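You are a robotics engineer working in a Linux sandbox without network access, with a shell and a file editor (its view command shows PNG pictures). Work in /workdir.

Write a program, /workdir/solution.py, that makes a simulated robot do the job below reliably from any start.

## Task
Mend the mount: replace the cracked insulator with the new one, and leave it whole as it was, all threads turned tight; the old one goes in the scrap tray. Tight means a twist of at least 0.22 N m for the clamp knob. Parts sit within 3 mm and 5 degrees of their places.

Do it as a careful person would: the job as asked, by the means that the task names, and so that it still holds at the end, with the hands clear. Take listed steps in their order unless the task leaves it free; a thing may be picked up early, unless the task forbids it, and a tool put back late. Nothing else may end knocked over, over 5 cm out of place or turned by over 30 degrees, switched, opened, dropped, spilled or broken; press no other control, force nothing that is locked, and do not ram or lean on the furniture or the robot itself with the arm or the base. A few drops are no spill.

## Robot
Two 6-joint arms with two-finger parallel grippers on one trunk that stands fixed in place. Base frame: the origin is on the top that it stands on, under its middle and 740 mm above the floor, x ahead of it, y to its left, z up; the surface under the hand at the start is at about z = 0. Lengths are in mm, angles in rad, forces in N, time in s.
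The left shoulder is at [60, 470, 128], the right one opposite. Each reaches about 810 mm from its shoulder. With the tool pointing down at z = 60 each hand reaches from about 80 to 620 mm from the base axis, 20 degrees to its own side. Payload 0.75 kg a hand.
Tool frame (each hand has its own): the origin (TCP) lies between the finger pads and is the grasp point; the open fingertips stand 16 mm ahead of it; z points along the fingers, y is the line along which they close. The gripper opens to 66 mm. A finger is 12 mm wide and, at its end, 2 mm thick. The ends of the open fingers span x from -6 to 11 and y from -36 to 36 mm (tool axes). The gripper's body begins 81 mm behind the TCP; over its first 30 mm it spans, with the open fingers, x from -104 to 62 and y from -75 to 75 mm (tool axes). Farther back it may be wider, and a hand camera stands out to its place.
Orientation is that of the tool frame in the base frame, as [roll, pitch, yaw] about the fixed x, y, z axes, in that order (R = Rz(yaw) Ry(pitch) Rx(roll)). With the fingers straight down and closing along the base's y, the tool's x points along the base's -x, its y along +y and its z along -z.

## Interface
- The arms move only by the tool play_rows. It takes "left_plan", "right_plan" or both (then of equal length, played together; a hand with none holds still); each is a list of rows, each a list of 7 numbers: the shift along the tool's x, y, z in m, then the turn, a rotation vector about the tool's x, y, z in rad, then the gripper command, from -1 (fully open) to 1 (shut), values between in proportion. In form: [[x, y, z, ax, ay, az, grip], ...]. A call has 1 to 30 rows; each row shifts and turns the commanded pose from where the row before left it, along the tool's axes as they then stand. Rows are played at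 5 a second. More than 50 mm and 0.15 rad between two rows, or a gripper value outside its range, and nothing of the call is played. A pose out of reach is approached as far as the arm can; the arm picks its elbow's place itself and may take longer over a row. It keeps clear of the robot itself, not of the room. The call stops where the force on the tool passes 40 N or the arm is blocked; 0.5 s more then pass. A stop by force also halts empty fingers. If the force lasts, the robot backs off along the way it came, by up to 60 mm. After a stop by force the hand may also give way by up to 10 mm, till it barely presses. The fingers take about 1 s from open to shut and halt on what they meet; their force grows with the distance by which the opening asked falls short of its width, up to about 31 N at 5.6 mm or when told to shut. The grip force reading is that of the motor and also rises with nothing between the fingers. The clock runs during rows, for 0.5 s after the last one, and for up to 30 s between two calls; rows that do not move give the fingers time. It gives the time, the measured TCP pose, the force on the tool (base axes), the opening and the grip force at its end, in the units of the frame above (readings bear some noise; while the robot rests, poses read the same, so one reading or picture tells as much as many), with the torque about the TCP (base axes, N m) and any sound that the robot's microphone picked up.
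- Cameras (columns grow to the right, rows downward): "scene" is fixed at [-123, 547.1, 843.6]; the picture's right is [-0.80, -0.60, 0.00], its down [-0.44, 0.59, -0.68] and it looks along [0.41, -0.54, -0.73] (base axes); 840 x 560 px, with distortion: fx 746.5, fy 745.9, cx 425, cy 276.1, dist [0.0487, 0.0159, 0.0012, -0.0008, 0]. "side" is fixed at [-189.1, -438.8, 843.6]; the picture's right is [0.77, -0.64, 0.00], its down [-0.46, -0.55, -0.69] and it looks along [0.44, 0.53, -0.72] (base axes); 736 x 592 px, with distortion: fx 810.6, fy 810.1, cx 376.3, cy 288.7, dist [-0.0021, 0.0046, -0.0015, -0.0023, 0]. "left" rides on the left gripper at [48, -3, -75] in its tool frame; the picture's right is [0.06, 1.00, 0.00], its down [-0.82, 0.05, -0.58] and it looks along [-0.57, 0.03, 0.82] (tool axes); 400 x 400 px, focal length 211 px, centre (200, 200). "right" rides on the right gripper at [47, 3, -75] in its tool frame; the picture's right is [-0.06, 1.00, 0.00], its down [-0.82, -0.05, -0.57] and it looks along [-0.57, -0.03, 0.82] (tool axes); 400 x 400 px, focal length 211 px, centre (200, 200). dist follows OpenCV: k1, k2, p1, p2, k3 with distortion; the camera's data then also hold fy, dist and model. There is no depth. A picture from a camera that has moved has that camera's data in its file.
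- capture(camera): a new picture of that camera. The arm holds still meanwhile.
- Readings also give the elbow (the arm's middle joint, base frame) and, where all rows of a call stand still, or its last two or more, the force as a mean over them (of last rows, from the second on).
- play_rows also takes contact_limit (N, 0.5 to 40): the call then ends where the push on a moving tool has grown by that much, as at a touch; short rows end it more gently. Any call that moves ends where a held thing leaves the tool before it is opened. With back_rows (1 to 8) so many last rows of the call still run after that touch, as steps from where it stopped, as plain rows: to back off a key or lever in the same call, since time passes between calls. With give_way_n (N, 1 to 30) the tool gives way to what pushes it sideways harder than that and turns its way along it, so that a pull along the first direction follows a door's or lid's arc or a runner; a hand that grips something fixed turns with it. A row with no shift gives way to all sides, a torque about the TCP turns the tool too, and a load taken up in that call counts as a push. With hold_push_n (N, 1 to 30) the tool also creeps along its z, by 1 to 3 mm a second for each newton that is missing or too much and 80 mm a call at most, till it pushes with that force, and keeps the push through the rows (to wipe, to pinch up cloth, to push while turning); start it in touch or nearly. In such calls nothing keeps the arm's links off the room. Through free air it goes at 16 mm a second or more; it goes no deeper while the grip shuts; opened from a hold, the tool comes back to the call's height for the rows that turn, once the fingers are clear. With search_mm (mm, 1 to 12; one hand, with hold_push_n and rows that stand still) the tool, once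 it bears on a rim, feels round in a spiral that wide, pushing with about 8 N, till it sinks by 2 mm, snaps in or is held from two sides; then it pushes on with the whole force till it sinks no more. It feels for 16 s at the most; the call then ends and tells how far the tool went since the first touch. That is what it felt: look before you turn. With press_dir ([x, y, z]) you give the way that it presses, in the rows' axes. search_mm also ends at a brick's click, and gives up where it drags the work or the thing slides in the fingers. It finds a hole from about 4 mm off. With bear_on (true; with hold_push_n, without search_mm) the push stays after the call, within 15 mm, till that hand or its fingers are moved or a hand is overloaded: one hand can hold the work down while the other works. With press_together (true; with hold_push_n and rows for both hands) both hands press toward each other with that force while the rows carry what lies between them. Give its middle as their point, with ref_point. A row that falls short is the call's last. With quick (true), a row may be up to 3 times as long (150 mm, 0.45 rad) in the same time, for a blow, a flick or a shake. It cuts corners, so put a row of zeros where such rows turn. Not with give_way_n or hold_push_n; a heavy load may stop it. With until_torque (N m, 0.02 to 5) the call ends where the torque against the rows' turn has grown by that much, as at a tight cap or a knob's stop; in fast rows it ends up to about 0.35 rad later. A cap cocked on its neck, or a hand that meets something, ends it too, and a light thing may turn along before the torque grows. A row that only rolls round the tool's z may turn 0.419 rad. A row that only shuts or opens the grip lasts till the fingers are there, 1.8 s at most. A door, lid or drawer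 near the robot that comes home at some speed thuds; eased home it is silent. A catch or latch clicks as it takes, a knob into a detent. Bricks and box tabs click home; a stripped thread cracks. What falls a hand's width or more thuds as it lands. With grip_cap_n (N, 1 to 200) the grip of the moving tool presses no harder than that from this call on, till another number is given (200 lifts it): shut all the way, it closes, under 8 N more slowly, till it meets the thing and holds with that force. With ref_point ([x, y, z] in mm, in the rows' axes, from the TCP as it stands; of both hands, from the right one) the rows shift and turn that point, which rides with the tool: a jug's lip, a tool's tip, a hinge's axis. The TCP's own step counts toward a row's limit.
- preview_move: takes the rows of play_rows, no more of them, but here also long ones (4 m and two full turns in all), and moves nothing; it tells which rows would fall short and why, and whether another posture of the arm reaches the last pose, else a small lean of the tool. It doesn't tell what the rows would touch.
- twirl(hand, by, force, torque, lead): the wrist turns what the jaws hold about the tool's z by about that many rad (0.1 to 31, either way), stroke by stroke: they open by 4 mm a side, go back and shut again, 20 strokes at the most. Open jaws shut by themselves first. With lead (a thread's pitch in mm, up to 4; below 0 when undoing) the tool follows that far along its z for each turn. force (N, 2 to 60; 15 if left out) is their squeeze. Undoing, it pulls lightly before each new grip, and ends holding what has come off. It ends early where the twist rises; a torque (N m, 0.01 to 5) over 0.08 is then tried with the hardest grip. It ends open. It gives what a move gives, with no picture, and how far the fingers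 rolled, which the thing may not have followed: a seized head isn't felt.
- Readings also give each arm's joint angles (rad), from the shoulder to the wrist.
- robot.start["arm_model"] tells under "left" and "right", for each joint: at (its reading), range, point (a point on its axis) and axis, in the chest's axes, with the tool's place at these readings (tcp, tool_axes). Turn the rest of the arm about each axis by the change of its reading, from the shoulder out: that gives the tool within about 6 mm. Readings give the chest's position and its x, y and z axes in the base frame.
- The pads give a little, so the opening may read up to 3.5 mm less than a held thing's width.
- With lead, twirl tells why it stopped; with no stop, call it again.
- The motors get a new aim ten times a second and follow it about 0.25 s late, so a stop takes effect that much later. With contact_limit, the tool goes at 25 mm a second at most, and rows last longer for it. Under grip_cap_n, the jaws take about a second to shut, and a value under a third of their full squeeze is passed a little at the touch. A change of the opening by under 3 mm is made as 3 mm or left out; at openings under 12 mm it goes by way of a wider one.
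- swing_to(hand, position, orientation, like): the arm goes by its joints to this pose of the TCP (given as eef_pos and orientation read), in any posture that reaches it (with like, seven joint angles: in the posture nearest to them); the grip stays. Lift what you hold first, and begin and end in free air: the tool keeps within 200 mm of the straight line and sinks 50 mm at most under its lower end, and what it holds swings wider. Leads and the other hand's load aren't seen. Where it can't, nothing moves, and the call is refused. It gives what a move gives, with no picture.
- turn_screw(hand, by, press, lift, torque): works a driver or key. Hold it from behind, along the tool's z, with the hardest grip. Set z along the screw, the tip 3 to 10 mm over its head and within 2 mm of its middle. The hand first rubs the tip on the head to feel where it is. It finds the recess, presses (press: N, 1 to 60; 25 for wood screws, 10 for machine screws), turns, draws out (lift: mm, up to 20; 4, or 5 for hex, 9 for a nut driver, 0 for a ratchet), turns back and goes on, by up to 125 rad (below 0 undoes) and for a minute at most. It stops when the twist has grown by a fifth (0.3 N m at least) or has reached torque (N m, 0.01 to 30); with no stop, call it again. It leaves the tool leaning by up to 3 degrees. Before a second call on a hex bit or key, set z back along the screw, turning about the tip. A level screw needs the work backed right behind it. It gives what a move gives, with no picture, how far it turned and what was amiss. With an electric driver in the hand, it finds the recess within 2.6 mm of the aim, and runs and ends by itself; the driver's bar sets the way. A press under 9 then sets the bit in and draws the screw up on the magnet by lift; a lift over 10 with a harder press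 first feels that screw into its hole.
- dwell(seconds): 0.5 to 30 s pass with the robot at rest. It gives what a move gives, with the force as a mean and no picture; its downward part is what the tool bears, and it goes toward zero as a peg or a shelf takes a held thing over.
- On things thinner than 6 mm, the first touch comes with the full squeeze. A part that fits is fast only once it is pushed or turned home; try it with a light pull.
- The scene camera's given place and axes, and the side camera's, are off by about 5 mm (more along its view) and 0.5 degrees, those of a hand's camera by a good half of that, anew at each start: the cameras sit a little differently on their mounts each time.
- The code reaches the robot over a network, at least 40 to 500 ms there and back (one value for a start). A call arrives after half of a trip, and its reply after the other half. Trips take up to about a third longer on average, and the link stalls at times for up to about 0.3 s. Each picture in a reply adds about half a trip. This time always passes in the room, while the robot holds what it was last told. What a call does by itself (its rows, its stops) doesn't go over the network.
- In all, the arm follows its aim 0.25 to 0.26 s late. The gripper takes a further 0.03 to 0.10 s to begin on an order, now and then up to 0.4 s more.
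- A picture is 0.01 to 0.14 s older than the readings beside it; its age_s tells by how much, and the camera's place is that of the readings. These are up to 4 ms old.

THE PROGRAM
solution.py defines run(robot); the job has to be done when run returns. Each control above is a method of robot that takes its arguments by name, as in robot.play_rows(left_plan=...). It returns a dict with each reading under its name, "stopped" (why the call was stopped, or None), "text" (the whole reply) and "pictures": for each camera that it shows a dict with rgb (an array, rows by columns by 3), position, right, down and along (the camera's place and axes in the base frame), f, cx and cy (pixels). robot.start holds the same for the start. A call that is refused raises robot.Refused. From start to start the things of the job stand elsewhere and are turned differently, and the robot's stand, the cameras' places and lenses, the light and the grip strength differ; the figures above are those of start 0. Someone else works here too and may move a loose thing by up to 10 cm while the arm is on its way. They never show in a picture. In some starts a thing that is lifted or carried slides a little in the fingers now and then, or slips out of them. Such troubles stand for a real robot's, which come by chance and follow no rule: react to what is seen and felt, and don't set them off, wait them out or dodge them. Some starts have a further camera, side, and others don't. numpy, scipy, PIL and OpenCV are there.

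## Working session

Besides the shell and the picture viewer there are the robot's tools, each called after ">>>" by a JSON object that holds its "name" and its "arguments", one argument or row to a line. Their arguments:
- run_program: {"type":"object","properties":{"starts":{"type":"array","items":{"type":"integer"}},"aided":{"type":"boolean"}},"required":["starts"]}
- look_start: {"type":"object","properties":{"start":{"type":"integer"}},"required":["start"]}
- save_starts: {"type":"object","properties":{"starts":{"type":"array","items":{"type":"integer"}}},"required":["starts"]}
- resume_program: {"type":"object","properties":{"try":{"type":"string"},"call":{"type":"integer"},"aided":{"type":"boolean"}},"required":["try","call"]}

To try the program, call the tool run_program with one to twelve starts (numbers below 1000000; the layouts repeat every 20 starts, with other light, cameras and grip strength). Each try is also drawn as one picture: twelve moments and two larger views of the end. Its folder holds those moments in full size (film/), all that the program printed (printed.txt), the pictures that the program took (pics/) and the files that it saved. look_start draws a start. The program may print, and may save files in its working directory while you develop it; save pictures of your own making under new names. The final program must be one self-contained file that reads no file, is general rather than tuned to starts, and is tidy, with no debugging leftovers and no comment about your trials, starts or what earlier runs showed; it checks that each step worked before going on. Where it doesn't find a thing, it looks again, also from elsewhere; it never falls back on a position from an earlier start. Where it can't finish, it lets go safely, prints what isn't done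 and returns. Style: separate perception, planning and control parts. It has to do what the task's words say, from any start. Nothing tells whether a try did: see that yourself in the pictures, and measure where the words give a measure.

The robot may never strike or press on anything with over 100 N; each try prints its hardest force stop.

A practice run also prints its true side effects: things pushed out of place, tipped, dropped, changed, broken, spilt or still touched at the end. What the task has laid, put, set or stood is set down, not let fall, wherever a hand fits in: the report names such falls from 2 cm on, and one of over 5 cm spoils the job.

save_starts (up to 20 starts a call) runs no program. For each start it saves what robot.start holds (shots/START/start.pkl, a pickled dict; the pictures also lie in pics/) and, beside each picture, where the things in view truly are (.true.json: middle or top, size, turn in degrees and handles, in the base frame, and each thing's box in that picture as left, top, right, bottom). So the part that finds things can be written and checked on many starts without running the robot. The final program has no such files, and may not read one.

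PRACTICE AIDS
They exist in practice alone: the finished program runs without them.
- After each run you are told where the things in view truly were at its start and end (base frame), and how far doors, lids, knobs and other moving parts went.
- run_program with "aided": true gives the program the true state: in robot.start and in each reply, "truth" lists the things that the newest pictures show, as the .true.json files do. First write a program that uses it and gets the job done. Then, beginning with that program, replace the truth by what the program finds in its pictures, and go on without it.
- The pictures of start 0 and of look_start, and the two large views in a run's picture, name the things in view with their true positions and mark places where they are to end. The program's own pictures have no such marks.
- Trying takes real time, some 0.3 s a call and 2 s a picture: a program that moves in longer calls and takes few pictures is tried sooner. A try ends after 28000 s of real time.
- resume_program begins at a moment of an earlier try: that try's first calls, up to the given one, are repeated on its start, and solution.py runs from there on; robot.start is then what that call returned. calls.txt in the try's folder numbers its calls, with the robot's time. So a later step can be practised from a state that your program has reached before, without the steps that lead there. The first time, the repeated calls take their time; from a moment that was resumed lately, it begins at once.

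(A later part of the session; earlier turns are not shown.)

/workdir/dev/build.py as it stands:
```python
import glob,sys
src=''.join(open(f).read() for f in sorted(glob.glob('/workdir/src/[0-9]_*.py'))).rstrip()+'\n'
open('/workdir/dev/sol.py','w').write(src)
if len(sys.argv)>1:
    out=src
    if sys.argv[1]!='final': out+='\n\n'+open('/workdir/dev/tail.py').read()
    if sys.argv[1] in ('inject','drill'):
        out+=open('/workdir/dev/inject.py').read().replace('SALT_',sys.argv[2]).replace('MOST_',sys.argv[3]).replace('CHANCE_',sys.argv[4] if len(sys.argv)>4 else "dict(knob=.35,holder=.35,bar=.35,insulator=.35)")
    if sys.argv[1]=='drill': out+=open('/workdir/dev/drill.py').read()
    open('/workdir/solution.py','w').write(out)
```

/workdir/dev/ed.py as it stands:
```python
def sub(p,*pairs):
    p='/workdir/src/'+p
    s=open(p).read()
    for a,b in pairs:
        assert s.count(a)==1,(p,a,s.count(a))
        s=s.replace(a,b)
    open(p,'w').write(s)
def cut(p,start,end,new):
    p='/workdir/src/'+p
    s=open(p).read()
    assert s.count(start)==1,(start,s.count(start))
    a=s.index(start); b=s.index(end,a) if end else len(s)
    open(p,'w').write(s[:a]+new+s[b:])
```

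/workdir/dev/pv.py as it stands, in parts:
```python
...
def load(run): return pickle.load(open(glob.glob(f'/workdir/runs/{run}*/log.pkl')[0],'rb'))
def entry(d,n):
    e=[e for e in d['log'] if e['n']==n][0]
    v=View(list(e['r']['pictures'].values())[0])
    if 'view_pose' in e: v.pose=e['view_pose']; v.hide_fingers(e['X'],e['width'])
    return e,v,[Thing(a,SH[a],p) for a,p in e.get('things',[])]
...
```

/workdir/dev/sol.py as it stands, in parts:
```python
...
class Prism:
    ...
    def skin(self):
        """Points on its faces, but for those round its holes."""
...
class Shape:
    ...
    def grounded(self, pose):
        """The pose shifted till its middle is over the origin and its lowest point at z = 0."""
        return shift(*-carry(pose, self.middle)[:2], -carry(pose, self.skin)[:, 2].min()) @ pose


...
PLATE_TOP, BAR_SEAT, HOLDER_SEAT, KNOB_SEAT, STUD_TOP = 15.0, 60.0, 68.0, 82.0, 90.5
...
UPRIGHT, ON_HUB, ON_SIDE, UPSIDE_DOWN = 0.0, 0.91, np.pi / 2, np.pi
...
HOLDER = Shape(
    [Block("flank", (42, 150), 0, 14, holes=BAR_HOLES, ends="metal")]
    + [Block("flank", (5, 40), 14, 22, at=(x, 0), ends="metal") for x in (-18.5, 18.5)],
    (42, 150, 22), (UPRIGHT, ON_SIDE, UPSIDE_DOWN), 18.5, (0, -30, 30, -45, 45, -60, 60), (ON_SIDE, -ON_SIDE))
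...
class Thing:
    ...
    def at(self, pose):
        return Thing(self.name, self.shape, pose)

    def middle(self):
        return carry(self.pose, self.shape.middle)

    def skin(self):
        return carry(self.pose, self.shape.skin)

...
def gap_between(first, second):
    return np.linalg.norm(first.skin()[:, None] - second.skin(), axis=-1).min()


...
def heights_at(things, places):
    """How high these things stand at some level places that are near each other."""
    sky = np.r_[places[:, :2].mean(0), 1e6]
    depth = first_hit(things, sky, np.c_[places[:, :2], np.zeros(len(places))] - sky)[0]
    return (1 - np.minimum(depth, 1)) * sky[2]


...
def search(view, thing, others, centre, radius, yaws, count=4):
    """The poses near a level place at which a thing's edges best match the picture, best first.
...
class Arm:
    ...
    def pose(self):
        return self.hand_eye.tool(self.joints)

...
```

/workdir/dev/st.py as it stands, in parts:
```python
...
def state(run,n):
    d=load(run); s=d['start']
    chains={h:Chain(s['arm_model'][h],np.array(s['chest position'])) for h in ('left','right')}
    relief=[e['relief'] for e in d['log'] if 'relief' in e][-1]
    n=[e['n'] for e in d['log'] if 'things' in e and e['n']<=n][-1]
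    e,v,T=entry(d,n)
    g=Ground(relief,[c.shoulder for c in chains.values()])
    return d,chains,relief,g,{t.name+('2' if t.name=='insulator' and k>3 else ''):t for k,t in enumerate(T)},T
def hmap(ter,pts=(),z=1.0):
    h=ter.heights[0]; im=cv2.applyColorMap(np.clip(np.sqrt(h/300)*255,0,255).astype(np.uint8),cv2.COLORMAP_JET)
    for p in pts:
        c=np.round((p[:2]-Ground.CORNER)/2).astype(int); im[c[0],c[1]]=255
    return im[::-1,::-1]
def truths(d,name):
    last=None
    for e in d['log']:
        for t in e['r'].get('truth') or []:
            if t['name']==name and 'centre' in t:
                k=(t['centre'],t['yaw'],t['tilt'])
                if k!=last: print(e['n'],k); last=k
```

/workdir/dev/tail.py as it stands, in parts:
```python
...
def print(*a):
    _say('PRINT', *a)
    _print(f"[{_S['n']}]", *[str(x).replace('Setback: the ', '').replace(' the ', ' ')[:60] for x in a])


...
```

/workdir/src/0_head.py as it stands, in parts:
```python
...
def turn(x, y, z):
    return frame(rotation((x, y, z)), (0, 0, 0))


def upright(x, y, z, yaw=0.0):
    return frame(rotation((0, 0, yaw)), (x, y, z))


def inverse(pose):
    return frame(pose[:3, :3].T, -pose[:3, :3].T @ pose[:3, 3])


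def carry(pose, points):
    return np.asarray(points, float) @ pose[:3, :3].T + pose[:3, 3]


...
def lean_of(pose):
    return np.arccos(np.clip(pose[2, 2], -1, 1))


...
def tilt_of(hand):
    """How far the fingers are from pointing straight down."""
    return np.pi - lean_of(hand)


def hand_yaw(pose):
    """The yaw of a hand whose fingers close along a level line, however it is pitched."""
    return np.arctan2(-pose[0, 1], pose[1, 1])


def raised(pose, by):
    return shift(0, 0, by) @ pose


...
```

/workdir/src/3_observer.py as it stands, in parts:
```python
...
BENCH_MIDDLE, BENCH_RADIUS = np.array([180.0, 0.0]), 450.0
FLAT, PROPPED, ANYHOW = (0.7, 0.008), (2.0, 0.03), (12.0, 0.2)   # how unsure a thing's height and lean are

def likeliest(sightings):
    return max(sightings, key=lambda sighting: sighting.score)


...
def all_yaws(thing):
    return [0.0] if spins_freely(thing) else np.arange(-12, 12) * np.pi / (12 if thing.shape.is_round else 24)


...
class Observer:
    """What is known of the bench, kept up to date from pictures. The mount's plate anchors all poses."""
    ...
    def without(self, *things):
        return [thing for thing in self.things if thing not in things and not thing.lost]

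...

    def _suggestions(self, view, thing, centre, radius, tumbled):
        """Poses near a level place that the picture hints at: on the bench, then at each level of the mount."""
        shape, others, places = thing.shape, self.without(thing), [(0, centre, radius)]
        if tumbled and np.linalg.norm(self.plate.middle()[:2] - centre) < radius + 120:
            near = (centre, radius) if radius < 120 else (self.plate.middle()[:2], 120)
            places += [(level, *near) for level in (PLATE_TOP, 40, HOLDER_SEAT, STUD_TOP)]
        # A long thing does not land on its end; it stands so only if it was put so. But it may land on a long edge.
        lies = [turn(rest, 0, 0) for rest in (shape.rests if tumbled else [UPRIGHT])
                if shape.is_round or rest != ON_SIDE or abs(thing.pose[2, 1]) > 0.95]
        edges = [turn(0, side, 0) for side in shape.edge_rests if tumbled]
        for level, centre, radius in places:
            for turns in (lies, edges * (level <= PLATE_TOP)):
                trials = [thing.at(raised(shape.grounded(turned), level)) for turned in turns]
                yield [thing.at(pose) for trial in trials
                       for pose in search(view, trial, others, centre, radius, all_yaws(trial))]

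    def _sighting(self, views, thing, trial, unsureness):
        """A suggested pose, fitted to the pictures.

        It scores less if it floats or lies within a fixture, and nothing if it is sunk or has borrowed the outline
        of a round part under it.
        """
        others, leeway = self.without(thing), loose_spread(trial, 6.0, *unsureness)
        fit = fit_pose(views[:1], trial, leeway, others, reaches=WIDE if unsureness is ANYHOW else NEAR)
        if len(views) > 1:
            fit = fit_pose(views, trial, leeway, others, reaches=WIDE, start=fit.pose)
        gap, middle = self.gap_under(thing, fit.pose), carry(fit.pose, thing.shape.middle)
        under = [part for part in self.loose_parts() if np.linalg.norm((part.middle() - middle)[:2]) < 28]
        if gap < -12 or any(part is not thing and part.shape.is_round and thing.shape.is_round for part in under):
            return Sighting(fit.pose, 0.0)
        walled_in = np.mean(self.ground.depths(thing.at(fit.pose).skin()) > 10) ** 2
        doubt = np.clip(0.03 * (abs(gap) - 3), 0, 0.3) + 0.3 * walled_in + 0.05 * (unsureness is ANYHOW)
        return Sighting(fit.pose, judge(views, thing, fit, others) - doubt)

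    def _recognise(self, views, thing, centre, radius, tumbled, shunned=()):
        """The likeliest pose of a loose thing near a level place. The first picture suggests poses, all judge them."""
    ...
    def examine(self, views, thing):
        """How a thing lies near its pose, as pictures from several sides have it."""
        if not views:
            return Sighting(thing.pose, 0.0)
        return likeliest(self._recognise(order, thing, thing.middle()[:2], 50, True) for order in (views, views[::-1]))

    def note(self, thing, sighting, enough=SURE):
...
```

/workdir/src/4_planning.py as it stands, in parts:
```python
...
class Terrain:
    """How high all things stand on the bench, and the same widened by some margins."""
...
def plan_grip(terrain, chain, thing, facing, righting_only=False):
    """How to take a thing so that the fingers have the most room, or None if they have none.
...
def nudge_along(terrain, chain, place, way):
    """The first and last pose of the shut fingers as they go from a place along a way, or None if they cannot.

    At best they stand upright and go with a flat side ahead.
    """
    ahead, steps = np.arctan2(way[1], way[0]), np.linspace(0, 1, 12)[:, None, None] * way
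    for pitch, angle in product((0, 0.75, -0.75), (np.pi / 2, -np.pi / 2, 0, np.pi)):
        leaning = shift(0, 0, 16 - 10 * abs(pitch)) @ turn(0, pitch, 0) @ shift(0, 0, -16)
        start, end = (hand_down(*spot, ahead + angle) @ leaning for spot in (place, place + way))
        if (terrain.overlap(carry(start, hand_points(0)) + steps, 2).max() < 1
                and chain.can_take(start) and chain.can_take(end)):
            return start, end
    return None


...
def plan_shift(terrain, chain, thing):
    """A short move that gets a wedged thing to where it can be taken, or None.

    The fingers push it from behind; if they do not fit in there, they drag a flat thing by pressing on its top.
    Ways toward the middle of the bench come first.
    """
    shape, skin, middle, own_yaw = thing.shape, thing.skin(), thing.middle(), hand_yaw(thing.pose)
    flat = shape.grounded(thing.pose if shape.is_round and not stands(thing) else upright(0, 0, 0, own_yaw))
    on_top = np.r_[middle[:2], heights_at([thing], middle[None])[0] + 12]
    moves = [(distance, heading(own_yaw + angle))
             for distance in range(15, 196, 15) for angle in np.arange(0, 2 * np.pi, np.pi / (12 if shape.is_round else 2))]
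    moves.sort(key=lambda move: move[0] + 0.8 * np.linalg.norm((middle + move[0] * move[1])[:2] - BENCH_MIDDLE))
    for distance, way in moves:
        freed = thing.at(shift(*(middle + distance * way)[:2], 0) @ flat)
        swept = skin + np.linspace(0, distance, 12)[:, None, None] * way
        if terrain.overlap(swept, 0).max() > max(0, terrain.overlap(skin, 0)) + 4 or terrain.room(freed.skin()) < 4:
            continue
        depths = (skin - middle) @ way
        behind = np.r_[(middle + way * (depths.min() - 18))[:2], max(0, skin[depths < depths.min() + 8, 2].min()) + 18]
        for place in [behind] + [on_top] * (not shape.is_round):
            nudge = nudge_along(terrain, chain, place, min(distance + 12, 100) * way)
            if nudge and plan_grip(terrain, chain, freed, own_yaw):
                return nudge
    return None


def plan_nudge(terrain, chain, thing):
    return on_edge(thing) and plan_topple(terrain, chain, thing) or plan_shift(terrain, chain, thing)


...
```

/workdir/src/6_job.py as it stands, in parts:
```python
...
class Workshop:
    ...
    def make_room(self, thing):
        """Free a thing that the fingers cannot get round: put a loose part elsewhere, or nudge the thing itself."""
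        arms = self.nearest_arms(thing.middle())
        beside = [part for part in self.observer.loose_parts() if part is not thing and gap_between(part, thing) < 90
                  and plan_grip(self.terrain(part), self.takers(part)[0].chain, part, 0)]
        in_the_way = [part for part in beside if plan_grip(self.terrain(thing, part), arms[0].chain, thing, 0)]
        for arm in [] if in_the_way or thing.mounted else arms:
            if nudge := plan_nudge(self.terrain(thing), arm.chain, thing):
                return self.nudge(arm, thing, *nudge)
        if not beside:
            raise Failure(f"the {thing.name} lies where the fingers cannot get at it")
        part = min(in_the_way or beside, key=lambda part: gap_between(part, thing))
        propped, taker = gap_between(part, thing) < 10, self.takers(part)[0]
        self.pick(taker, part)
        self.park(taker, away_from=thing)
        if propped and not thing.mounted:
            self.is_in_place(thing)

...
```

```bash
cd /workdir/dev; cat t16.py; cat st.py; cat t14.py; cat ed.py; ls ../runs | tail -20
```

```text
from st import *
ims=[]
d=load('030_start56'); S=HOLDER
V=[]
for n in (187,189,191,193,195,197,199,201):
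    e,v,T=entry(d,n); others=[x for x in T if x.name!='holder']
    res=[]
    for sg in (1,-1):
        t=Thing('h',S,upright(233.3,290.2,0,np.radians(12))@S.grounded(turn(0,sg*ON_SIDE,0)))
        f=fit_pose([v],t,loose_spread(t,6,*FLAT),others)
        cc=count_colour([v],t.at(f.pose),others)
        pts,px,nm,ch=predict_edges(v,t.at(f.pose),others)
        blown=np.minimum(nearest(v.colour,px+2*nm).min(1),nearest(v.colour,px-2*nm).min(1))>238
        res.append(f'sup {f.support:.2f}/{f.count} blown {blown.sum()}/{len(px)} col {cc[0]:.0f}/{cc[1]:.0f} J {judge([v],t,f,others):.2f} {carry(f.pose,S.middle).round()}')
        if sg==-1 and n in (189,191,195): ims.append(overlay(v,[t.at(f.pose)],2.5)[250:680,300:730])
    print(n,res)
cv2.imwrite('/workdir/v/m.png',np.hstack(ims)[...,::-1])
d,chains,relief,g,N,T=state('030_start54',225)
t=N['holder']; ter=Terrain(g,[x for x in T if x is not t]); c=chains['left']
print(t.middle(),lean_of(t.pose))
for a in range(4):
    way=heading(hand_yaw(t.pose)+a*np.pi/2); out=[]
    for dist in (15,30,45,90,150,195):
        sw=t.skin()+np.linspace(0,dist,12)[:,None,None]*way
        fr=t.at(shift(*(t.middle()+dist*way)[:2],0)@t.shape.grounded(upright(0,0,0,hand_yaw(t.pose))))
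        top=np.r_[t.middle()[:2], heights_at([t], t.middle()[None])[0] + 12]
        out.append((int(ter.overlap(sw,0).max()),int(ter.room(fr.skin())),bool(nudge_along(ter,c,top,min(100,dist+12)*way)),bool(plan_grip(ter,c,fr,0))))
    print(way.round(1),round(ter.overlap(t.skin(),0)),' '.join(f'{o[0]},{o[1]},{"nN"[o[2]]}{"gG"[o[3]]}' for o in out))
from pv import *
def state(run,n):
    d=load(run); s=d['start']
    chains={h:Chain(s['arm_model'][h],np.array(s['chest position'])) for h in ('left','right')}
    relief=[e['relief'] for e in d['log'] if 'relief' in e][-1]
    n=[e['n'] for e in d['log'] if 'things' in e and e['n']<=n][-1]
    e,v,T=entry(d,n)
    g=Ground(relief,[c.shoulder for c in chains.values()])
    return d,chains,relief,g,{t.name+('2' if t.name=='insulator' and k>3 else ''):t for k,t in enumerate(T)},T
def hmap(ter,pts=(),z=1.0):
    h=ter.heights[0]; im=cv2.applyColorMap(np.clip(np.sqrt(h/300)*255,0,255).astype(np.uint8),cv2.COLORMAP_JET)
    for p in pts:
        c=np.round((p[:2]-Ground.CORNER)/2).astype(int); im[c[0],c[1]]=255
    return im[::-1,::-1]
def truths(d,name):
    last=None
    for e in d['log']:
        for t in e['r'].get('truth') or []:
            if t['name']==name and 'centre' in t:
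                k=(t['centre'],t['yaw'],t['tilt'])
                if k!=last: print(e['n'],k); last=k
from st import *
import time
def hs(p): return f"{p[:3,3].round()} yaw {np.degrees(hand_yaw(p)):.0f} tilt {np.degrees(tilt_of(p)):.0f}"
for run,n,name in (('025_start50',303,'new insulator'),('025_start51',301,'feed bar'),('028_start43',187,'holder'),('028_start54',291,'feed bar'),('028_start40',306,'feed bar'),('028_start40',283,'feed bar')):
    d,chains,relief,g,N,T=state(run,n)
    t=N[name]
    if run=='028_start43': t.pose=upright(342.4,122.6,17.3,np.radians(-4))@turn(0,0.213,0)@shift(0,0,-11)
    if run=='028_start40': t.pose=upright(152.7,96.9,0,0)
    print(run,t.middle().round(),round(lean_of(t.pose),2))
    ter=Terrain(g,[x for x in T if x is not t])
    for h,c in chains.items():
        t0=time.time()
        r=plan_grip(ter,c,t,0); q=plan_nudge(ter,c,t)
        print('  ',h,r and hs(t.pose@inverse(r.grasp)),'|',q and (hs(q[0]),hs(q[1])),round(time.time()-t0,2))
def sub(p,*pairs):
    p='/workdir/src/'+p
    s=open(p).read()
    for a,b in pairs:
        assert s.count(a)==1,(p,a,s.count(a))
        s=s.replace(a,b)
    open(p,'w').write(s)
def cut(p,start,end,new):
    p='/workdir/src/'+p
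    s=open(p).read()
    assert s.count(start)==1,(start,s.count(start))
    a=s.index(start); b=s.index(end,a) if end else len(s)
    open(p,'w').write(s[:a]+new+s[b:])
026_start3
027_start50
027_start51
027_start54
027_start56
027_start57
028_start40
028_start43
028_start47
028_start51
028_start54
028_start56
029_start43
029_start56
030_start41
030_start43
030_start47
030_start52
030_start54
030_start56
```

```bash
cd /workdir/dev; cp -r ../src src_030; cat > e1.py <<'EOF'
from ed import *
sub('6_job.py',("gap_between(part, thing) < 90","gap_between(part, thing) < 70"))
sub('4_planning.py',
("""    on_top = np.r_[middle[:2], heights_at([thing], middle[None])[0] + 12]
""",""),
("""        for place in [behind] + [on_top] * (not shape.is_round):
""","""        on_top = middle + np.outer((0, 0.25, -0.25, 0.45), way * np.ptp(depths))
        on_top[:, 2] = heights_at([thing], on_top) + 12
        for place in [behind] if shape.is_round else [behind, *on_top]:
"""))
EOF
python e1.py; python build.py
cat > t17.py <<'EOF'
from st import *
import time
def hs(p): return f"{p[:3,3].round()} yaw {np.degrees(hand_yaw(p)):.0f} tilt {np.degrees(tilt_of(p)):.0f}"
d,chains,relief,g,N,T=state('030_start54',225)
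t=N['holder']; ter=Terrain(g,[x for x in T if x is not t])
print(t.middle(),np.degrees(hand_yaw(t.pose)),[ (x.name,x.middle().round()) for x in T])
for h,c in chains.items():
    t0=time.time()
    r=plan_grip(ter,c,t,0); q=plan_nudge(ter,c,t)
    print('  ',h,r and hs(t.pose@inverse(r.grasp)),'|',q and (hs(q[0]),hs(q[1])),round(time.time()-t0,2))
cv2.imwrite('/workdir/v/m.png',cv2.resize(hmap(ter,t.skin()),None,fx=1.5,fy=1.5))
EOF
python t17.py; python t14.py
```

```text
[311.17686589 136.64548456  11.        ] 179.1129736212056 [('mount', array([234.,  63.,   8.])), ('feed bar', array([135.,  18.,   5.])), ('holder', array([311., 137.,  11.])), ('right knob', array([135., 149.,  12.])), ('insulator', array([234.,   8.,  38.])), ('left knob', array([195., 245.,  13.])), ('cracked insulator', array([234., 118.,  38.])), ('new insulator', array([ 58., 206.,  22.])), ('scrap tray', array([ 194., -188.,   18.]))]
   left None | None 0.06
   right None | None 0.04
025_start50 [ 36. 341.  20.] 1.57
   left None | ('[-11. 353.  26.] yaw -117 tilt 43', '[ 53. 320.  26.] yaw -117 tilt 43') 0.21
   right None | None 0.53
025_start51 [348. 186.   4.] 0.0
   left None | ('[348. 186.  20.] yaw 179 tilt 0', '[348. 213.  20.] yaw 179 tilt 0') 0.04
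   right None | None 0.14
028_start43 [342. 123.  17.] 0.21
   left None | ('[342. 123.  32.] yaw 176 tilt 0', '[335.  23.  32.] yaw 176 tilt 0') 0.04
   right None | ('[327.  56.  36.] yaw -4 tilt 43', '[320. -44.  36.] yaw -4 tilt 43') 0.05
028_start54 [165.  26.   4.] 0.0
   left None | ('[165.  26.  20.] yaw 0 tilt 0', '[138.  26.  20.] yaw 0 tilt 0') 0.04
   right None | ('[165.  26.  20.] yaw 0 tilt 0', '[138.  26.  20.] yaw 0 tilt 0') 0.03
028_start40 [153.  97.   4.] 0.0
   left None | ('[153.  97.  20.] yaw -0 tilt 0', '[153.  -3.  20.] yaw -0 tilt 0') 0.54
   right None | ('[153.  97.  20.] yaw -0 tilt 0', '[153.  -3.  20.] yaw -0 tilt 0') 0.4
028_start40 [153.  97.   4.] 0.0
   left None | None 0.02
   right None | None 0.02
```

View /workdir/v/m.png

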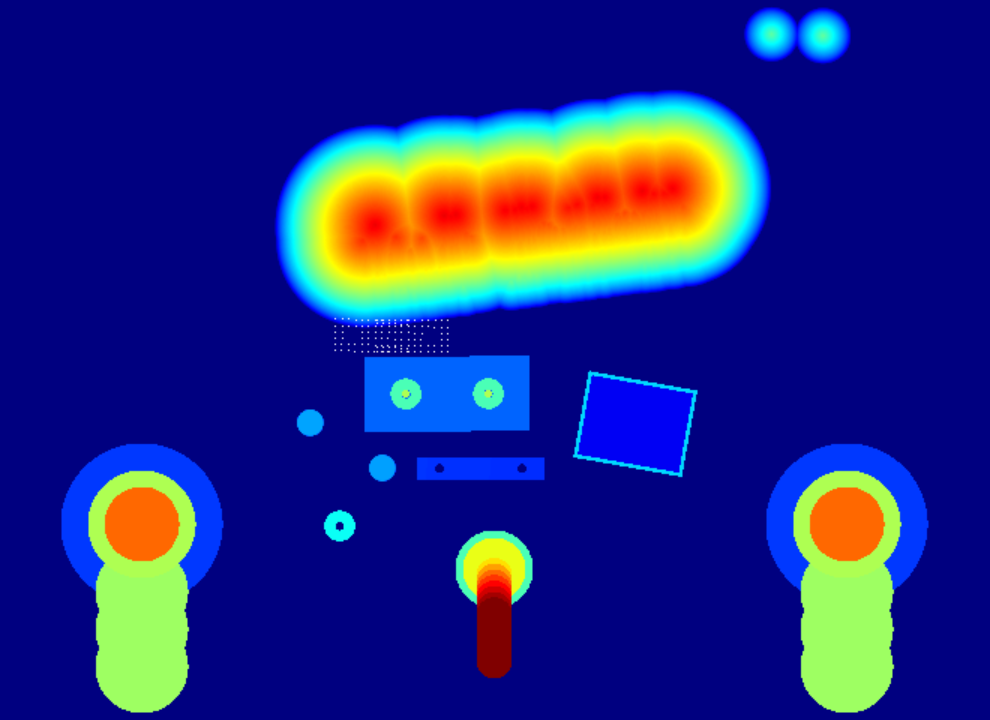

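```bash
cd /workdir; tail -25 runs/030_start54/printed.txt; ls runs/030_start54 | head; ls runs/030_start54/pics | tail -12
```

```text
  ok holder 17
[225] holder had to be got free.
[246] holder had to be got free.
[267] holder had to be got free.
[289] holder had to be got free.
[309] holder had to be got free.
[329] holder had to be got free.
[350] holder had to be got free.
[370] holder had to be got free.
[391] holder had to be got free.
[412] holder had to be got free.
[412] FAILED the holder had to be got free
[412] calls 412 cpu 80
calls.txt
film
film.png
log.pkl
pics
printed.txt
solution.py
trace.txt
437_left.json
437_left.png
442_left.json
442_left.png
445_left.json
445_left.png
449_left.json
449_left.png
453_left.json
453_left.png
459_left.json
459_left.png
```

```bash
cd /workdir/dev; python - <<'EOF'
from ed import *
sub('4_planning.py',("product((0, 0.75, -0.75),","product((0, 0.3, -0.3, 0.75, -0.75),"))
EOF
python build.py; python t17.py; python t14.py; grep -n "holder" ../runs/028_start43/printed.txt | tail -8; tail -30 ../runs/030_start43/printed.txt
```

```text
[311.17686589 136.64548456  11.        ] 179.1129736212056 [('mount', array([234.,  63.,   8.])), ('feed bar', array([135.,  18.,   5.])), ('holder', array([311., 137.,  11.])), ('right knob', array([135., 149.,  12.])), ('insulator', array([234.,   8.,  38.])), ('left knob', array([195., 245.,  13.])), ('cracked insulator', array([234., 118.,  38.])), ('new insulator', array([ 58., 206.,  22.])), ('scrap tray', array([ 194., -188.,   18.]))]
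   left None | ('[305.  44.  20.] yaw 179 tilt 17', '[307. 144.  20.] yaw 179 tilt 17') 0.06
   right None | None 0.05
025_start50 [ 36. 341.  20.] 1.57
   left None | ('[-11. 353.  26.] yaw -117 tilt 43', '[ 53. 320.  26.] yaw -117 tilt 43') 0.27
   right None | None 0.78
025_start51 [348. 186.   4.] 0.0
   left None | ('[342.  83.  20.] yaw 179 tilt 17', '[342. 110.  20.] yaw 179 tilt 17') 0.04
   right None | None 0.24
028_start43 [342. 123.  17.] 0.21
   left None | ('[342. 123.  32.] yaw 176 tilt 0', '[335.  23.  32.] yaw 176 tilt 0') 0.05
   right None | ('[339.  80.  35.] yaw -94 tilt 17', '[332. -19.  35.] yaw -94 tilt 17') 0.04
028_start54 [165.  26.   4.] 0.0
   left None | ('[165.  26.  20.] yaw 0 tilt 0', '[138.  26.  20.] yaw 0 tilt 0') 0.04
   right None | ('[165.  26.  20.] yaw 0 tilt 0', '[138.  26.  20.] yaw 0 tilt 0') 0.03
028_start40 [153.  97.   4.] 0.0
   left None | ('[153.  97.  20.] yaw -0 tilt 0', '[153.  -3.  20.] yaw -0 tilt 0') 0.56
   right None | ('[153.  97.  20.] yaw -0 tilt 0', '[153.  -3.  20.] yaw -0 tilt 0') 0.49
028_start40 [153.  97.   4.] 0.0
   left None | None 0.02
   right None | None 0.02
1:[187] FAILED the holder lies where fingers cannot get at it
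  ok holder 15
  ok holder 63
  ok feed bar 23
[294] right knob is not where it was.
  ok right knob 42
  ok holder 18
[492] FAILED the holder was not found within reach
[492] calls 492 cpu 1892
```

```bash
cd /workdir/dev; cat pv.py | head -60; cat > t18.py <<'EOF'
from st import *
d=load('030_start43')
truths(d,'holder')
print([e['n'] for e in d['log'] if 'things' in e][-60:])
EOF
python t18.py | tail -8
```

```text
# usage: pv.py run n1 n2 ... [z=..]: pictures of these calls with the believed edges
from dv import *
import sys
SH={'mount':PLATE,'left knob':KNOB,'right knob':KNOB,'clamp knob':KNOB,'insulator':SOUND_INSULATOR,'new insulator':SOUND_INSULATOR,'cracked insulator':CRACKED_INSULATOR,'feed bar':BAR,'holder':HOLDER,'scrap tray':TRAY}
def load(run): return pickle.load(open(glob.glob(f'/workdir/runs/{run}*/log.pkl')[0],'rb'))
def entry(d,n):
    e=[e for e in d['log'] if e['n']==n][0]
    v=View(list(e['r']['pictures'].values())[0])
    if 'view_pose' in e: v.pose=e['view_pose']; v.hide_fingers(e['X'],e['width'])
    return e,v,[Thing(a,SH[a],p) for a,p in e.get('things',[])]
if __name__=='__main__':
    ims=[];d=None;z=1.5;raw=False
    for a in sys.argv[1:]:
        if '_' in a: d=load(a)
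        elif a.startswith('z='): z=float(a[2:])
        elif a=='raw': raw=not raw
        else:
            e,v,T=entry(d,int(a)); ims.append(overlay(v,[] if raw else T,z))
    h=max(i.shape[0] for i in ims); w=max(i.shape[1] for i in ims); c=min(len(ims),max(1,1300//w))
    out=np.zeros((h*((len(ims)+c-1)//c),w*c,3),np.uint8)
    for k,i in enumerate(ims): out[k//c*h:k//c*h+i.shape[0],k%c*w:k%c*w+i.shape[1]]=i
    cv2.imwrite('/workdir/v/m.png',out[...,::-1])
[312, 315, 320, 330, 333, 335, 337, 339, 341, 344, 347, 353, 355, 362, 365, 368, 372, 383, 386, 388, 390, 394, 397, 402, 412, 414, 416, 418, 420, 422, 424, 426, 428, 430, 432, 434, 436, 438, 440, 442, 447, 451, 453, 455, 457, 459, 462, 464, 466, 468, 470, 472, 476, 478, 481, 483, 485, 487, 490, 492]
```

```bash
cd /workdir/dev; grep -n "n=3[0-5]\|^\[3[0-5]" ../runs/030_start43/trace.txt | head -30; python pv.py z=1.05 030_start43 raw 335 337 339 341 344 347
```

```text
271:[300]   look right (163.4 -140.9 157.0 yaw 73 lean 179.2)  mount 0.95/133 d 0.0 0.2 -0.2 | -0.1 0.0 0.1
272:[300]   confirm True holder 0.99/167 d -0.3 0.2 0.2 | 0.0 0.0 0.1 (194.9 -32.8 0.2 yaw -90 lean 0.0)  TRUE 195.3 -29.8 foot 0.0 tilt 0 yaw 1.0
273:[300]   travel left (104.7 315.0 160.0 yaw -74 lean 180.0) 10 10
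274:[300]     withdraw
275:[300]       travel right (275.0 -469.9 305.0 yaw -0 lean 180.0) 15 15
276:[303]   look left (105.1 324.3 159.1 yaw -74 lean 179.6)  mount 0.95/134 d 0.7 -1.6 -0.7 | 0.0 -0.1 -0.1
277:[303]   confirm True insulator 0.97/78 d -0.0 0.2 -0.2 | 0.1 0.1 -0.0 (124.7 246.0 -0.2 yaw 0 lean 0.1)  TRUE 126.1 245.6 foot 0.0 tilt 0 yaw -79.0
278:[303]   locate right knob
279:[303]     travel left (81.9 288.0 200.0 yaw -83 lean 180.0) 10 10
280:[305]     look left (80.3 286.8 197.6 yaw -83 lean 179.6)  mount 0.93/127 d -0.0 -0.2 0.1 | -0.0 0.0 -0.0
281:[305]     on_studs False knob 0.00/0 d 0.0 0.0 0.0 | 0.0 0.0 0.0 (98.6 149.0 0.1 yaw -147 lean 0.0)  TRUE 62.9 214.1 foot 0.0 tilt 0 yaw 174.0
282:[305]     spot right knob True (61.3 214.0 0.0 yaw -180 lean 0.0)  TRUE 62.9 214.1 foot 0.0 tilt 0 yaw 174.0
283:[305]     travel left (60.9 286.0 160.0 yaw -90 lean 180.0) 10 10
284:[307]     look left (62.6 288.8 160.9 yaw -90 lean 179.6)  mount 0.96/100 d 0.6 -0.3 0.0 | -0.0 -0.0 0.0
285:[307]     travel left (-48.9 194.0 160.0 yaw 10 lean 180.0) 10 10
286:[309]     look left (-49.8 194.8 154.2 yaw 10 lean 179.3)  mount 0.88/89 d 0.7 0.3 -0.6 | -0.1 0.3 0.1
287:[309]     EXAMINE right knob 0.97 (60.7 214.5 -0.2 yaw 0 lean 0.1) middle [60.7 214.5 11.8]  TRUE 62.9 214.1 foot 0.0 tilt 0 yaw 174.0
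288:[309] GRIP None
289:[309] pick left right knob
290:[309]   travel left (60.7 214.5 69.0 yaw -15 lean 180.0)
291:[312]   look left (61.9 216.0 67.9 yaw -15 lean 179.6)  mount 0.93/156 d 0.1 -0.4 0.8 | 0.1 0.3 -0.0
292:[312]   confirm True knob 0.87/54 d -0.1 -0.0 -0.1 | 0.1 0.1 -0.0 (60.8 214.5 -0.1 yaw 180 lean 0.1)  TRUE 62.9 214.1 foot 0.0 tilt 0 yaw 174.0
293:[315]   look left (61.4 215.8 25.9 yaw -15 lean 179.4)  mount 1.00/104 d 0.2 -0.2 0.2 | -0.1 0.1 0.0
294:[315]   confirm True knob 0.79/75 d 0.9 -0.1 -0.1 | 0.0 -0.5 0.0 (59.9 214.7 -0.1 yaw -180 lean 0.5)  TRUE 62.9 214.1 foot 0.0 tilt 0 yaw 174.0
295:[320]   look left (59.5 214.3 45.8 yaw -15 lean 179.8)  mount 0.98/65 d 0.3 -0.0 -0.1 | 0.0 0.1 -0.0
297:[320] travel left (218.7 153.3 142.0 yaw -15 lean 179.7)
298:[322] travel left (59.5 214.3 45.8 yaw -15 lean 179.8)
299:[322]   PRINT DROP right knob row 0
300:[323]   RAISED Setback the right knob slipped out of the fingers
301:[323] get_clear
```

View /workdir/v/m.png

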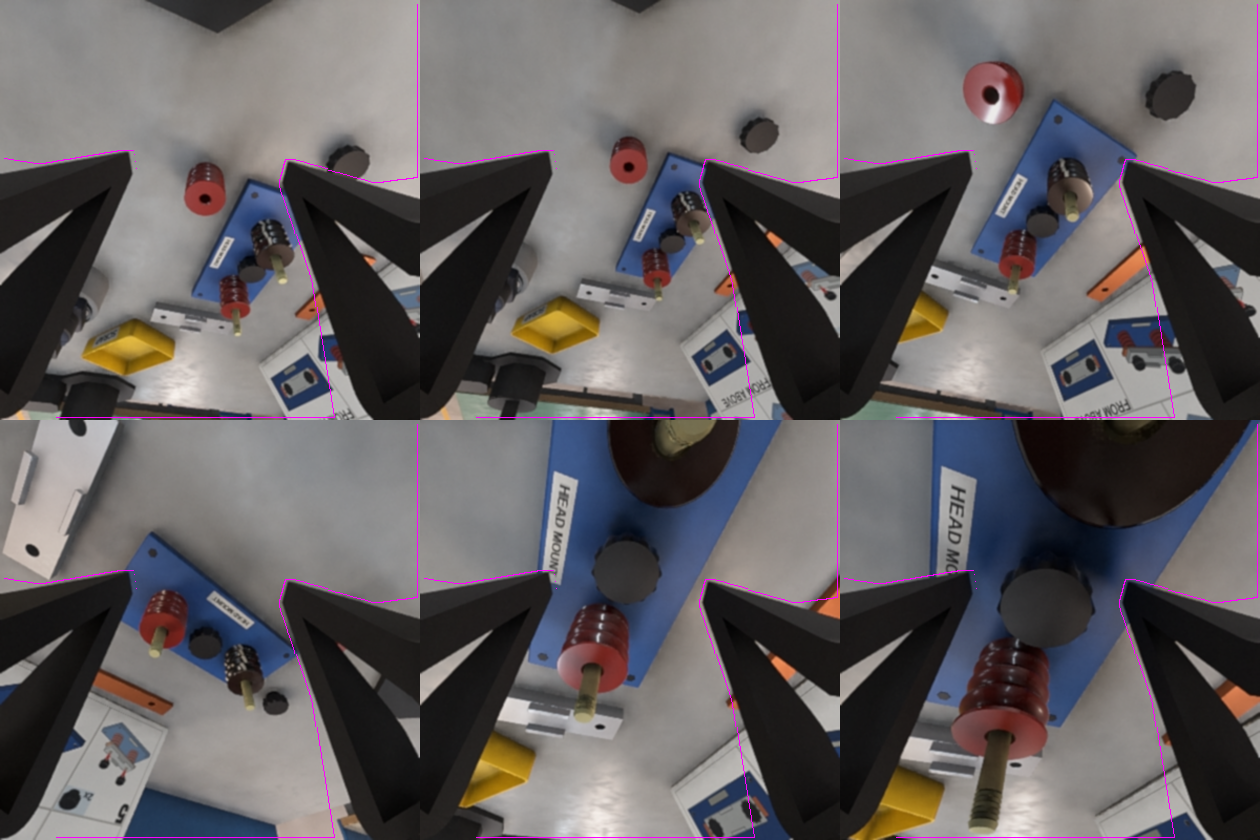

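```bash
cd /workdir/dev; grep -n "^\[\(39\|40\|41\|42\|43\)" ../runs/030_start43/trace.txt | grep -v travel | cut -c1-200 | tail -32; python pv.py z=1.05 030_start43 raw 414 416 418 420 422 424
```

```text
389:[410]   find holder
391:[412]     look left (311.8 202.1 164.6 yaw -47 lean 179.2)  mount 0.75/51 d -0.3 -0.5 -1.0 | 0.0 -0.0 -0.0
392:[412]     confirm True bar 0.96/107 d 1.1 0.2 -0.3 | -0.3 0.1 -0.1 (387.1 121.7 -0.3 yaw 0 lean 0.3)  TRUE 384.3 122.0 foot 0.0 tilt 180 yaw -89.0
394:[414]     look left (92.3 261.9 160.6 yaw -81 lean 179.7)  mount 0.97/150 d 1.2 -1.4 0.0 | -0.1 -0.0 -0.1
395:[414]     confirm True knob 1.00/31 d -0.5 0.4 0.1 | -0.0 0.0 -0.0 (111.3 147.9 0.1 yaw 105 lean 0.0)  TRUE 112.4 147.7 foot 0.0 tilt 0 yaw 105.0
397:[416]     look left (104.2 314.0 160.8 yaw -74 lean 179.6)  mount 0.88/125 d -0.0 -0.3 -0.4 | 0.0 0.1 -0.0
398:[416]     confirm True insulator 0.99/79 d -0.1 -0.2 -0.1 | 0.2 -0.1 -0.0 (124.7 245.8 -0.1 yaw 0 lean 0.2)  TRUE 126.1 245.6 foot 0.0 tilt 0 yaw -79.0
399:[416]     locate holder
401:[418]       look left (178.1 211.7 194.6 yaw -66 lean 179.4)  mount 0.89/213 d -0.2 0.7 0.4 | -0.1 0.0 0.1
402:[418]       on_studs False holder 0.32/48 d -0.4 -0.1 0.1 | -0.0 0.1 -0.1 (231.1 81.1 113.7 yaw 62 lean 0.7)  TRUE 287.2 118.6 foot 0.0 tilt 37 yaw -172.0
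403:[418]       spot holder True (314.2 97.4 22.0 yaw 137 lean 180.0)  TRUE 287.2 118.6 foot 0.0 tilt 37 yaw -172.0
405:[420]       look left (250.6 189.6 160.5 yaw -56 lean 179.6)  mount 0.92/128 d -0.3 0.1 0.0 | -0.1 0.1 -0.0
407:[422]       look left (237.2 16.3 153.1 yaw 44 lean 179.6)  mount 0.86/91 d -0.8 0.9 0.2 | 0.1 0.0 0.1
408:[422]       EXAMINE holder 0.38 (341.9 124.4 -0.3 yaw -94 lean 0.7) middle [341.8 124.4 10.7]  TRUE 287.2 118.6 foot 0.0 tilt 37 yaw -172.0
409:[422]       spot holder True (291.2 93.1 33.7 yaw 124 lean 163.4)  TRUE 287.2 118.6 foot 0.0 tilt 37 yaw -172.0
411:[424]       look left (227.4 192.2 165.6 yaw -58 lean 179.0)  mount 0.98/168 d 0.0 -0.9 0.4 | -0.1 -0.1 -0.1
413:[426]       look left (205.4 17.9 151.5 yaw 41 lean 179.0)  mount 0.80/92 d -1.2 1.0 -0.2 | 0.2 0.1 0.2
414:[426]       EXAMINE holder 0.36 (289.4 103.2 61.4 yaw 93 lean 179.7) middle [289.3 103.3 50.4]  TRUE 287.2 118.6 foot 0.0 tilt 37 yaw -172.0
416:[428]       look left (113.6 1.0 200.4 yaw 34 lean 179.7)  mount 0.99/136 d 1.1 -0.4 -0.7 | -0.1 -0.1 -0.0
417:[428]       on_studs False holder 0.25/32 d -0.3 -0.1 -0.4 | -0.4 -0.0 0.3 (231.1 81.1 113.7 yaw 62 lean 0.7)  TRUE 287.2 118.6 foot 0.0 tilt 37 yaw -172.0
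418:[428]       spot holder True (141.2 102.3 24.1 yaw 180 lean 180.0)  TRUE 287.2 118.6 foot 0.0 tilt 37 yaw -172.0
420:[430]       look left (116.6 215.9 163.7 yaw -77 lean 179.4)  mount 0.98/140 d 0.2 -1.0 0.3 | 0.0 -0.0 -0.1
422:[432]       look left (75.2 75.0 153.4 yaw 22 lean 179.0)  mount 1.00/152 d -0.4 -0.0 -0.2 | -0.1 0.1 -0.0
423:[432]       EXAMINE holder 0.37 (170.9 121.0 35.6 yaw -4 lean 91.1) middle [159.9 121.7 35.4]  TRUE 287.2 118.6 foot 0.0 tilt 37 yaw -172.0
424:[432]       spot holder False (231.1 81.1 113.7 yaw 62 lean 0.7)  TRUE 287.2 118.6 foot 0.0 tilt 37 yaw -172.0
426:[434]       look left (370.4 111.3 201.0 yaw -166 lean 179.7)  mount 0.64/70 d -1.3 0.1 -0.7 | 0.1 0.0 0.1
427:[434]       on_studs False holder 0.18/15 d 0.6 0.2 -1.1 | 0.1 0.0 0.1 (231.1 81.1 113.7 yaw 62 lean 0.7)  TRUE 287.2 118.6 foot 0.0 tilt 37 yaw -172.0
428:[434]       spot holder True (280.9 117.4 45.5 yaw 97 lean 36.3)  TRUE 287.2 118.6 foot 0.0 tilt 37 yaw -172.0
430:[436]       look left (212.2 233.2 194.4 yaw -57 lean 179.0)  mount 1.00/170 d 0.4 -0.3 0.6 | -0.1 -0.1 -0.0
432:[438]       look left (190.1 25.2 181.4 yaw 43 lean 178.9)  mount 1.00/125 d -0.6 0.6 -0.1 | 0.1 0.2 0.1
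433:[438]       EXAMINE holder 0.38 (277.8 99.0 35.6 yaw -39 lean 90.0) middle [269.3 105.9 35.6]  TRUE 287.2 118.6 foot 0.0 tilt 37 yaw -172.0
434:[438]       spot holder True (175.0 154.4 37.0 yaw -173 lean 180.0)  TRUE 287.2 118.6 foot 0.0 tilt 37 yaw -172.0
```

View /workdir/v/m.png

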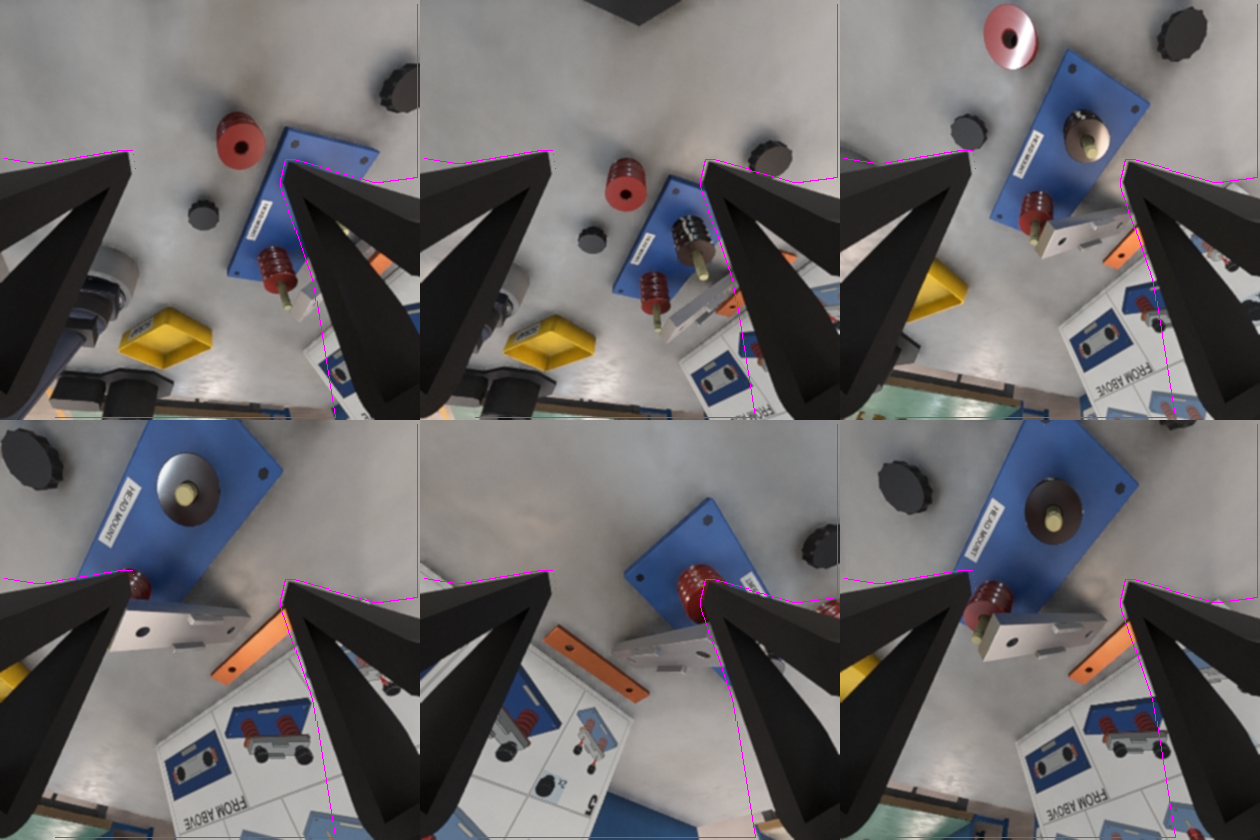

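```bash
cd /workdir/dev; python - <<'EOF'
from ed import *
cut('3_observer.py','    def _suggestions(','    def _sighting(','''    def _suggestions(self, view, thing, centre, radius, tumbled):
        """Poses near a level place that the picture hints at: on the bench, then on the mount, then leaning on it."""
        shape, others, mount = thing.shape, self.without(thing), self.plate.middle()[:2]
        # A long thing does not land on its end; it stands so only if it was put so. But it may land on a long edge.
        lies = [turn(rest, 0, 0) for rest in (shape.rests if tumbled else [UPRIGHT])
                if shape.is_round or rest != ON_SIDE or abs(thing.pose[2, 1]) > 0.95]
        edges = [turn(0, side, 0) for side in shape.edge_rests if tumbled]
        ramps = [turn(slope, 0, 0) for slope in (-RAMP, RAMP) if not shape.is_round]
        searches = [(turns, 0, centre, radius) for turns in (lies, edges)]
        if tumbled and np.linalg.norm(mount - centre) < radius + 120:
            near = (centre, radius) if radius < 120 else (mount, 120)
            levels = [(lies + edges, PLATE_TOP), (lies, 40), (lies, HOLDER_SEAT), (lies, STUD_TOP), (ramps, 5)]
            searches += [(turns, level, *near) for turns, level in levels]
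        for turns, level, *place in searches:
            trials = [thing.at(raised(shape.grounded(turned), level)) for turned in turns]
            yield [thing.at(pose) for trial in trials for pose in search(view, trial, others, *place, all_yaws(trial))]

''')
sub('3_observer.py',
("FLAT, PROPPED, ANYHOW =","RAMP = 0.6   # the slope of a long part that leans on an insulator\nFLAT, PROPPED, ANYHOW ="),
("""        return likeliest(self._recognise(order, thing, thing.middle()[:2], 50, True) for order in (views, views[::-1]))
""","""        anew = [self._recognise(order, thing, thing.middle()[:2], 50, True) for order in (views, views[::-1])]
        return likeliest([*anew, self._sighting(views, thing, thing, ANYHOW)])
"""))
EOF
python build.py; cat > t19.py <<'EOF'
from st import *
import time
d,chains,relief,g,N,T=state('030_start43',422)
o=Observer(None,[c.shoulder for c in chains.values()]); o.things=T; o.plate=N['mount']; o.ground=g
for x in T:
    x.mounted = x.name in('insulator','cracked insulator')
t=N['holder']; t.lost=True
def show(s): return f"{s.score:.2f} {carry(s.pose,HOLDER.middle).round()} lean {np.degrees(lean_of(s.pose)):.0f}"
for n in (418,428,434):
    t0=time.time(); v=entry(d,n)[1]
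    print(n,show(o._recognise([v],t,np.array([231.,81]),180,True)),round(time.time()-t0))
for ns in ((420,422),(424,426),(436,438)):
    t0=time.time(); V=[entry(d,n)[1] for n in ns]
    t.pose=upright(291,93,0,0)
    s=o.examine(V,t); print(ns,show(s),round(time.time()-t0))
    t.pose=s.pose; ter=Terrain(g,[x for x in T if x is not t])
    for h,c in chains.items():
        r=plan_grip(ter,c,t,0); print('   ',h,r and (t.pose@inverse(r.grasp))[:3,2:].round(1).tolist())
EOF
time python t19.py
```

```text
418 0.78 [289. 118.  53.] lean 35 57
428 0.62 [141. 102.  11.] lean 180 50
434 0.94 [287. 118.  55.] lean 36 10
(420, 422) 0.88 [287. 118.  55.] lean 37 58
    left [[-0.1, 288.5], [-0.0, 118.1], [-1.0, 69.0]]
    right None
(424, 426) 0.90 [287. 118.  55.] lean 37 56
    left [[-0.1, 288.7], [-0.0, 118.5], [-1.0, 69.0]]
    right None
(436, 438) 0.92 [287. 118.  55.] lean 37 55
    left [[-0.1, 288.5], [-0.0, 118.4], [-1.0, 69.0]]
    right None
real	4m46.779s
user	4m46.692s
sys	0m0.097s
```

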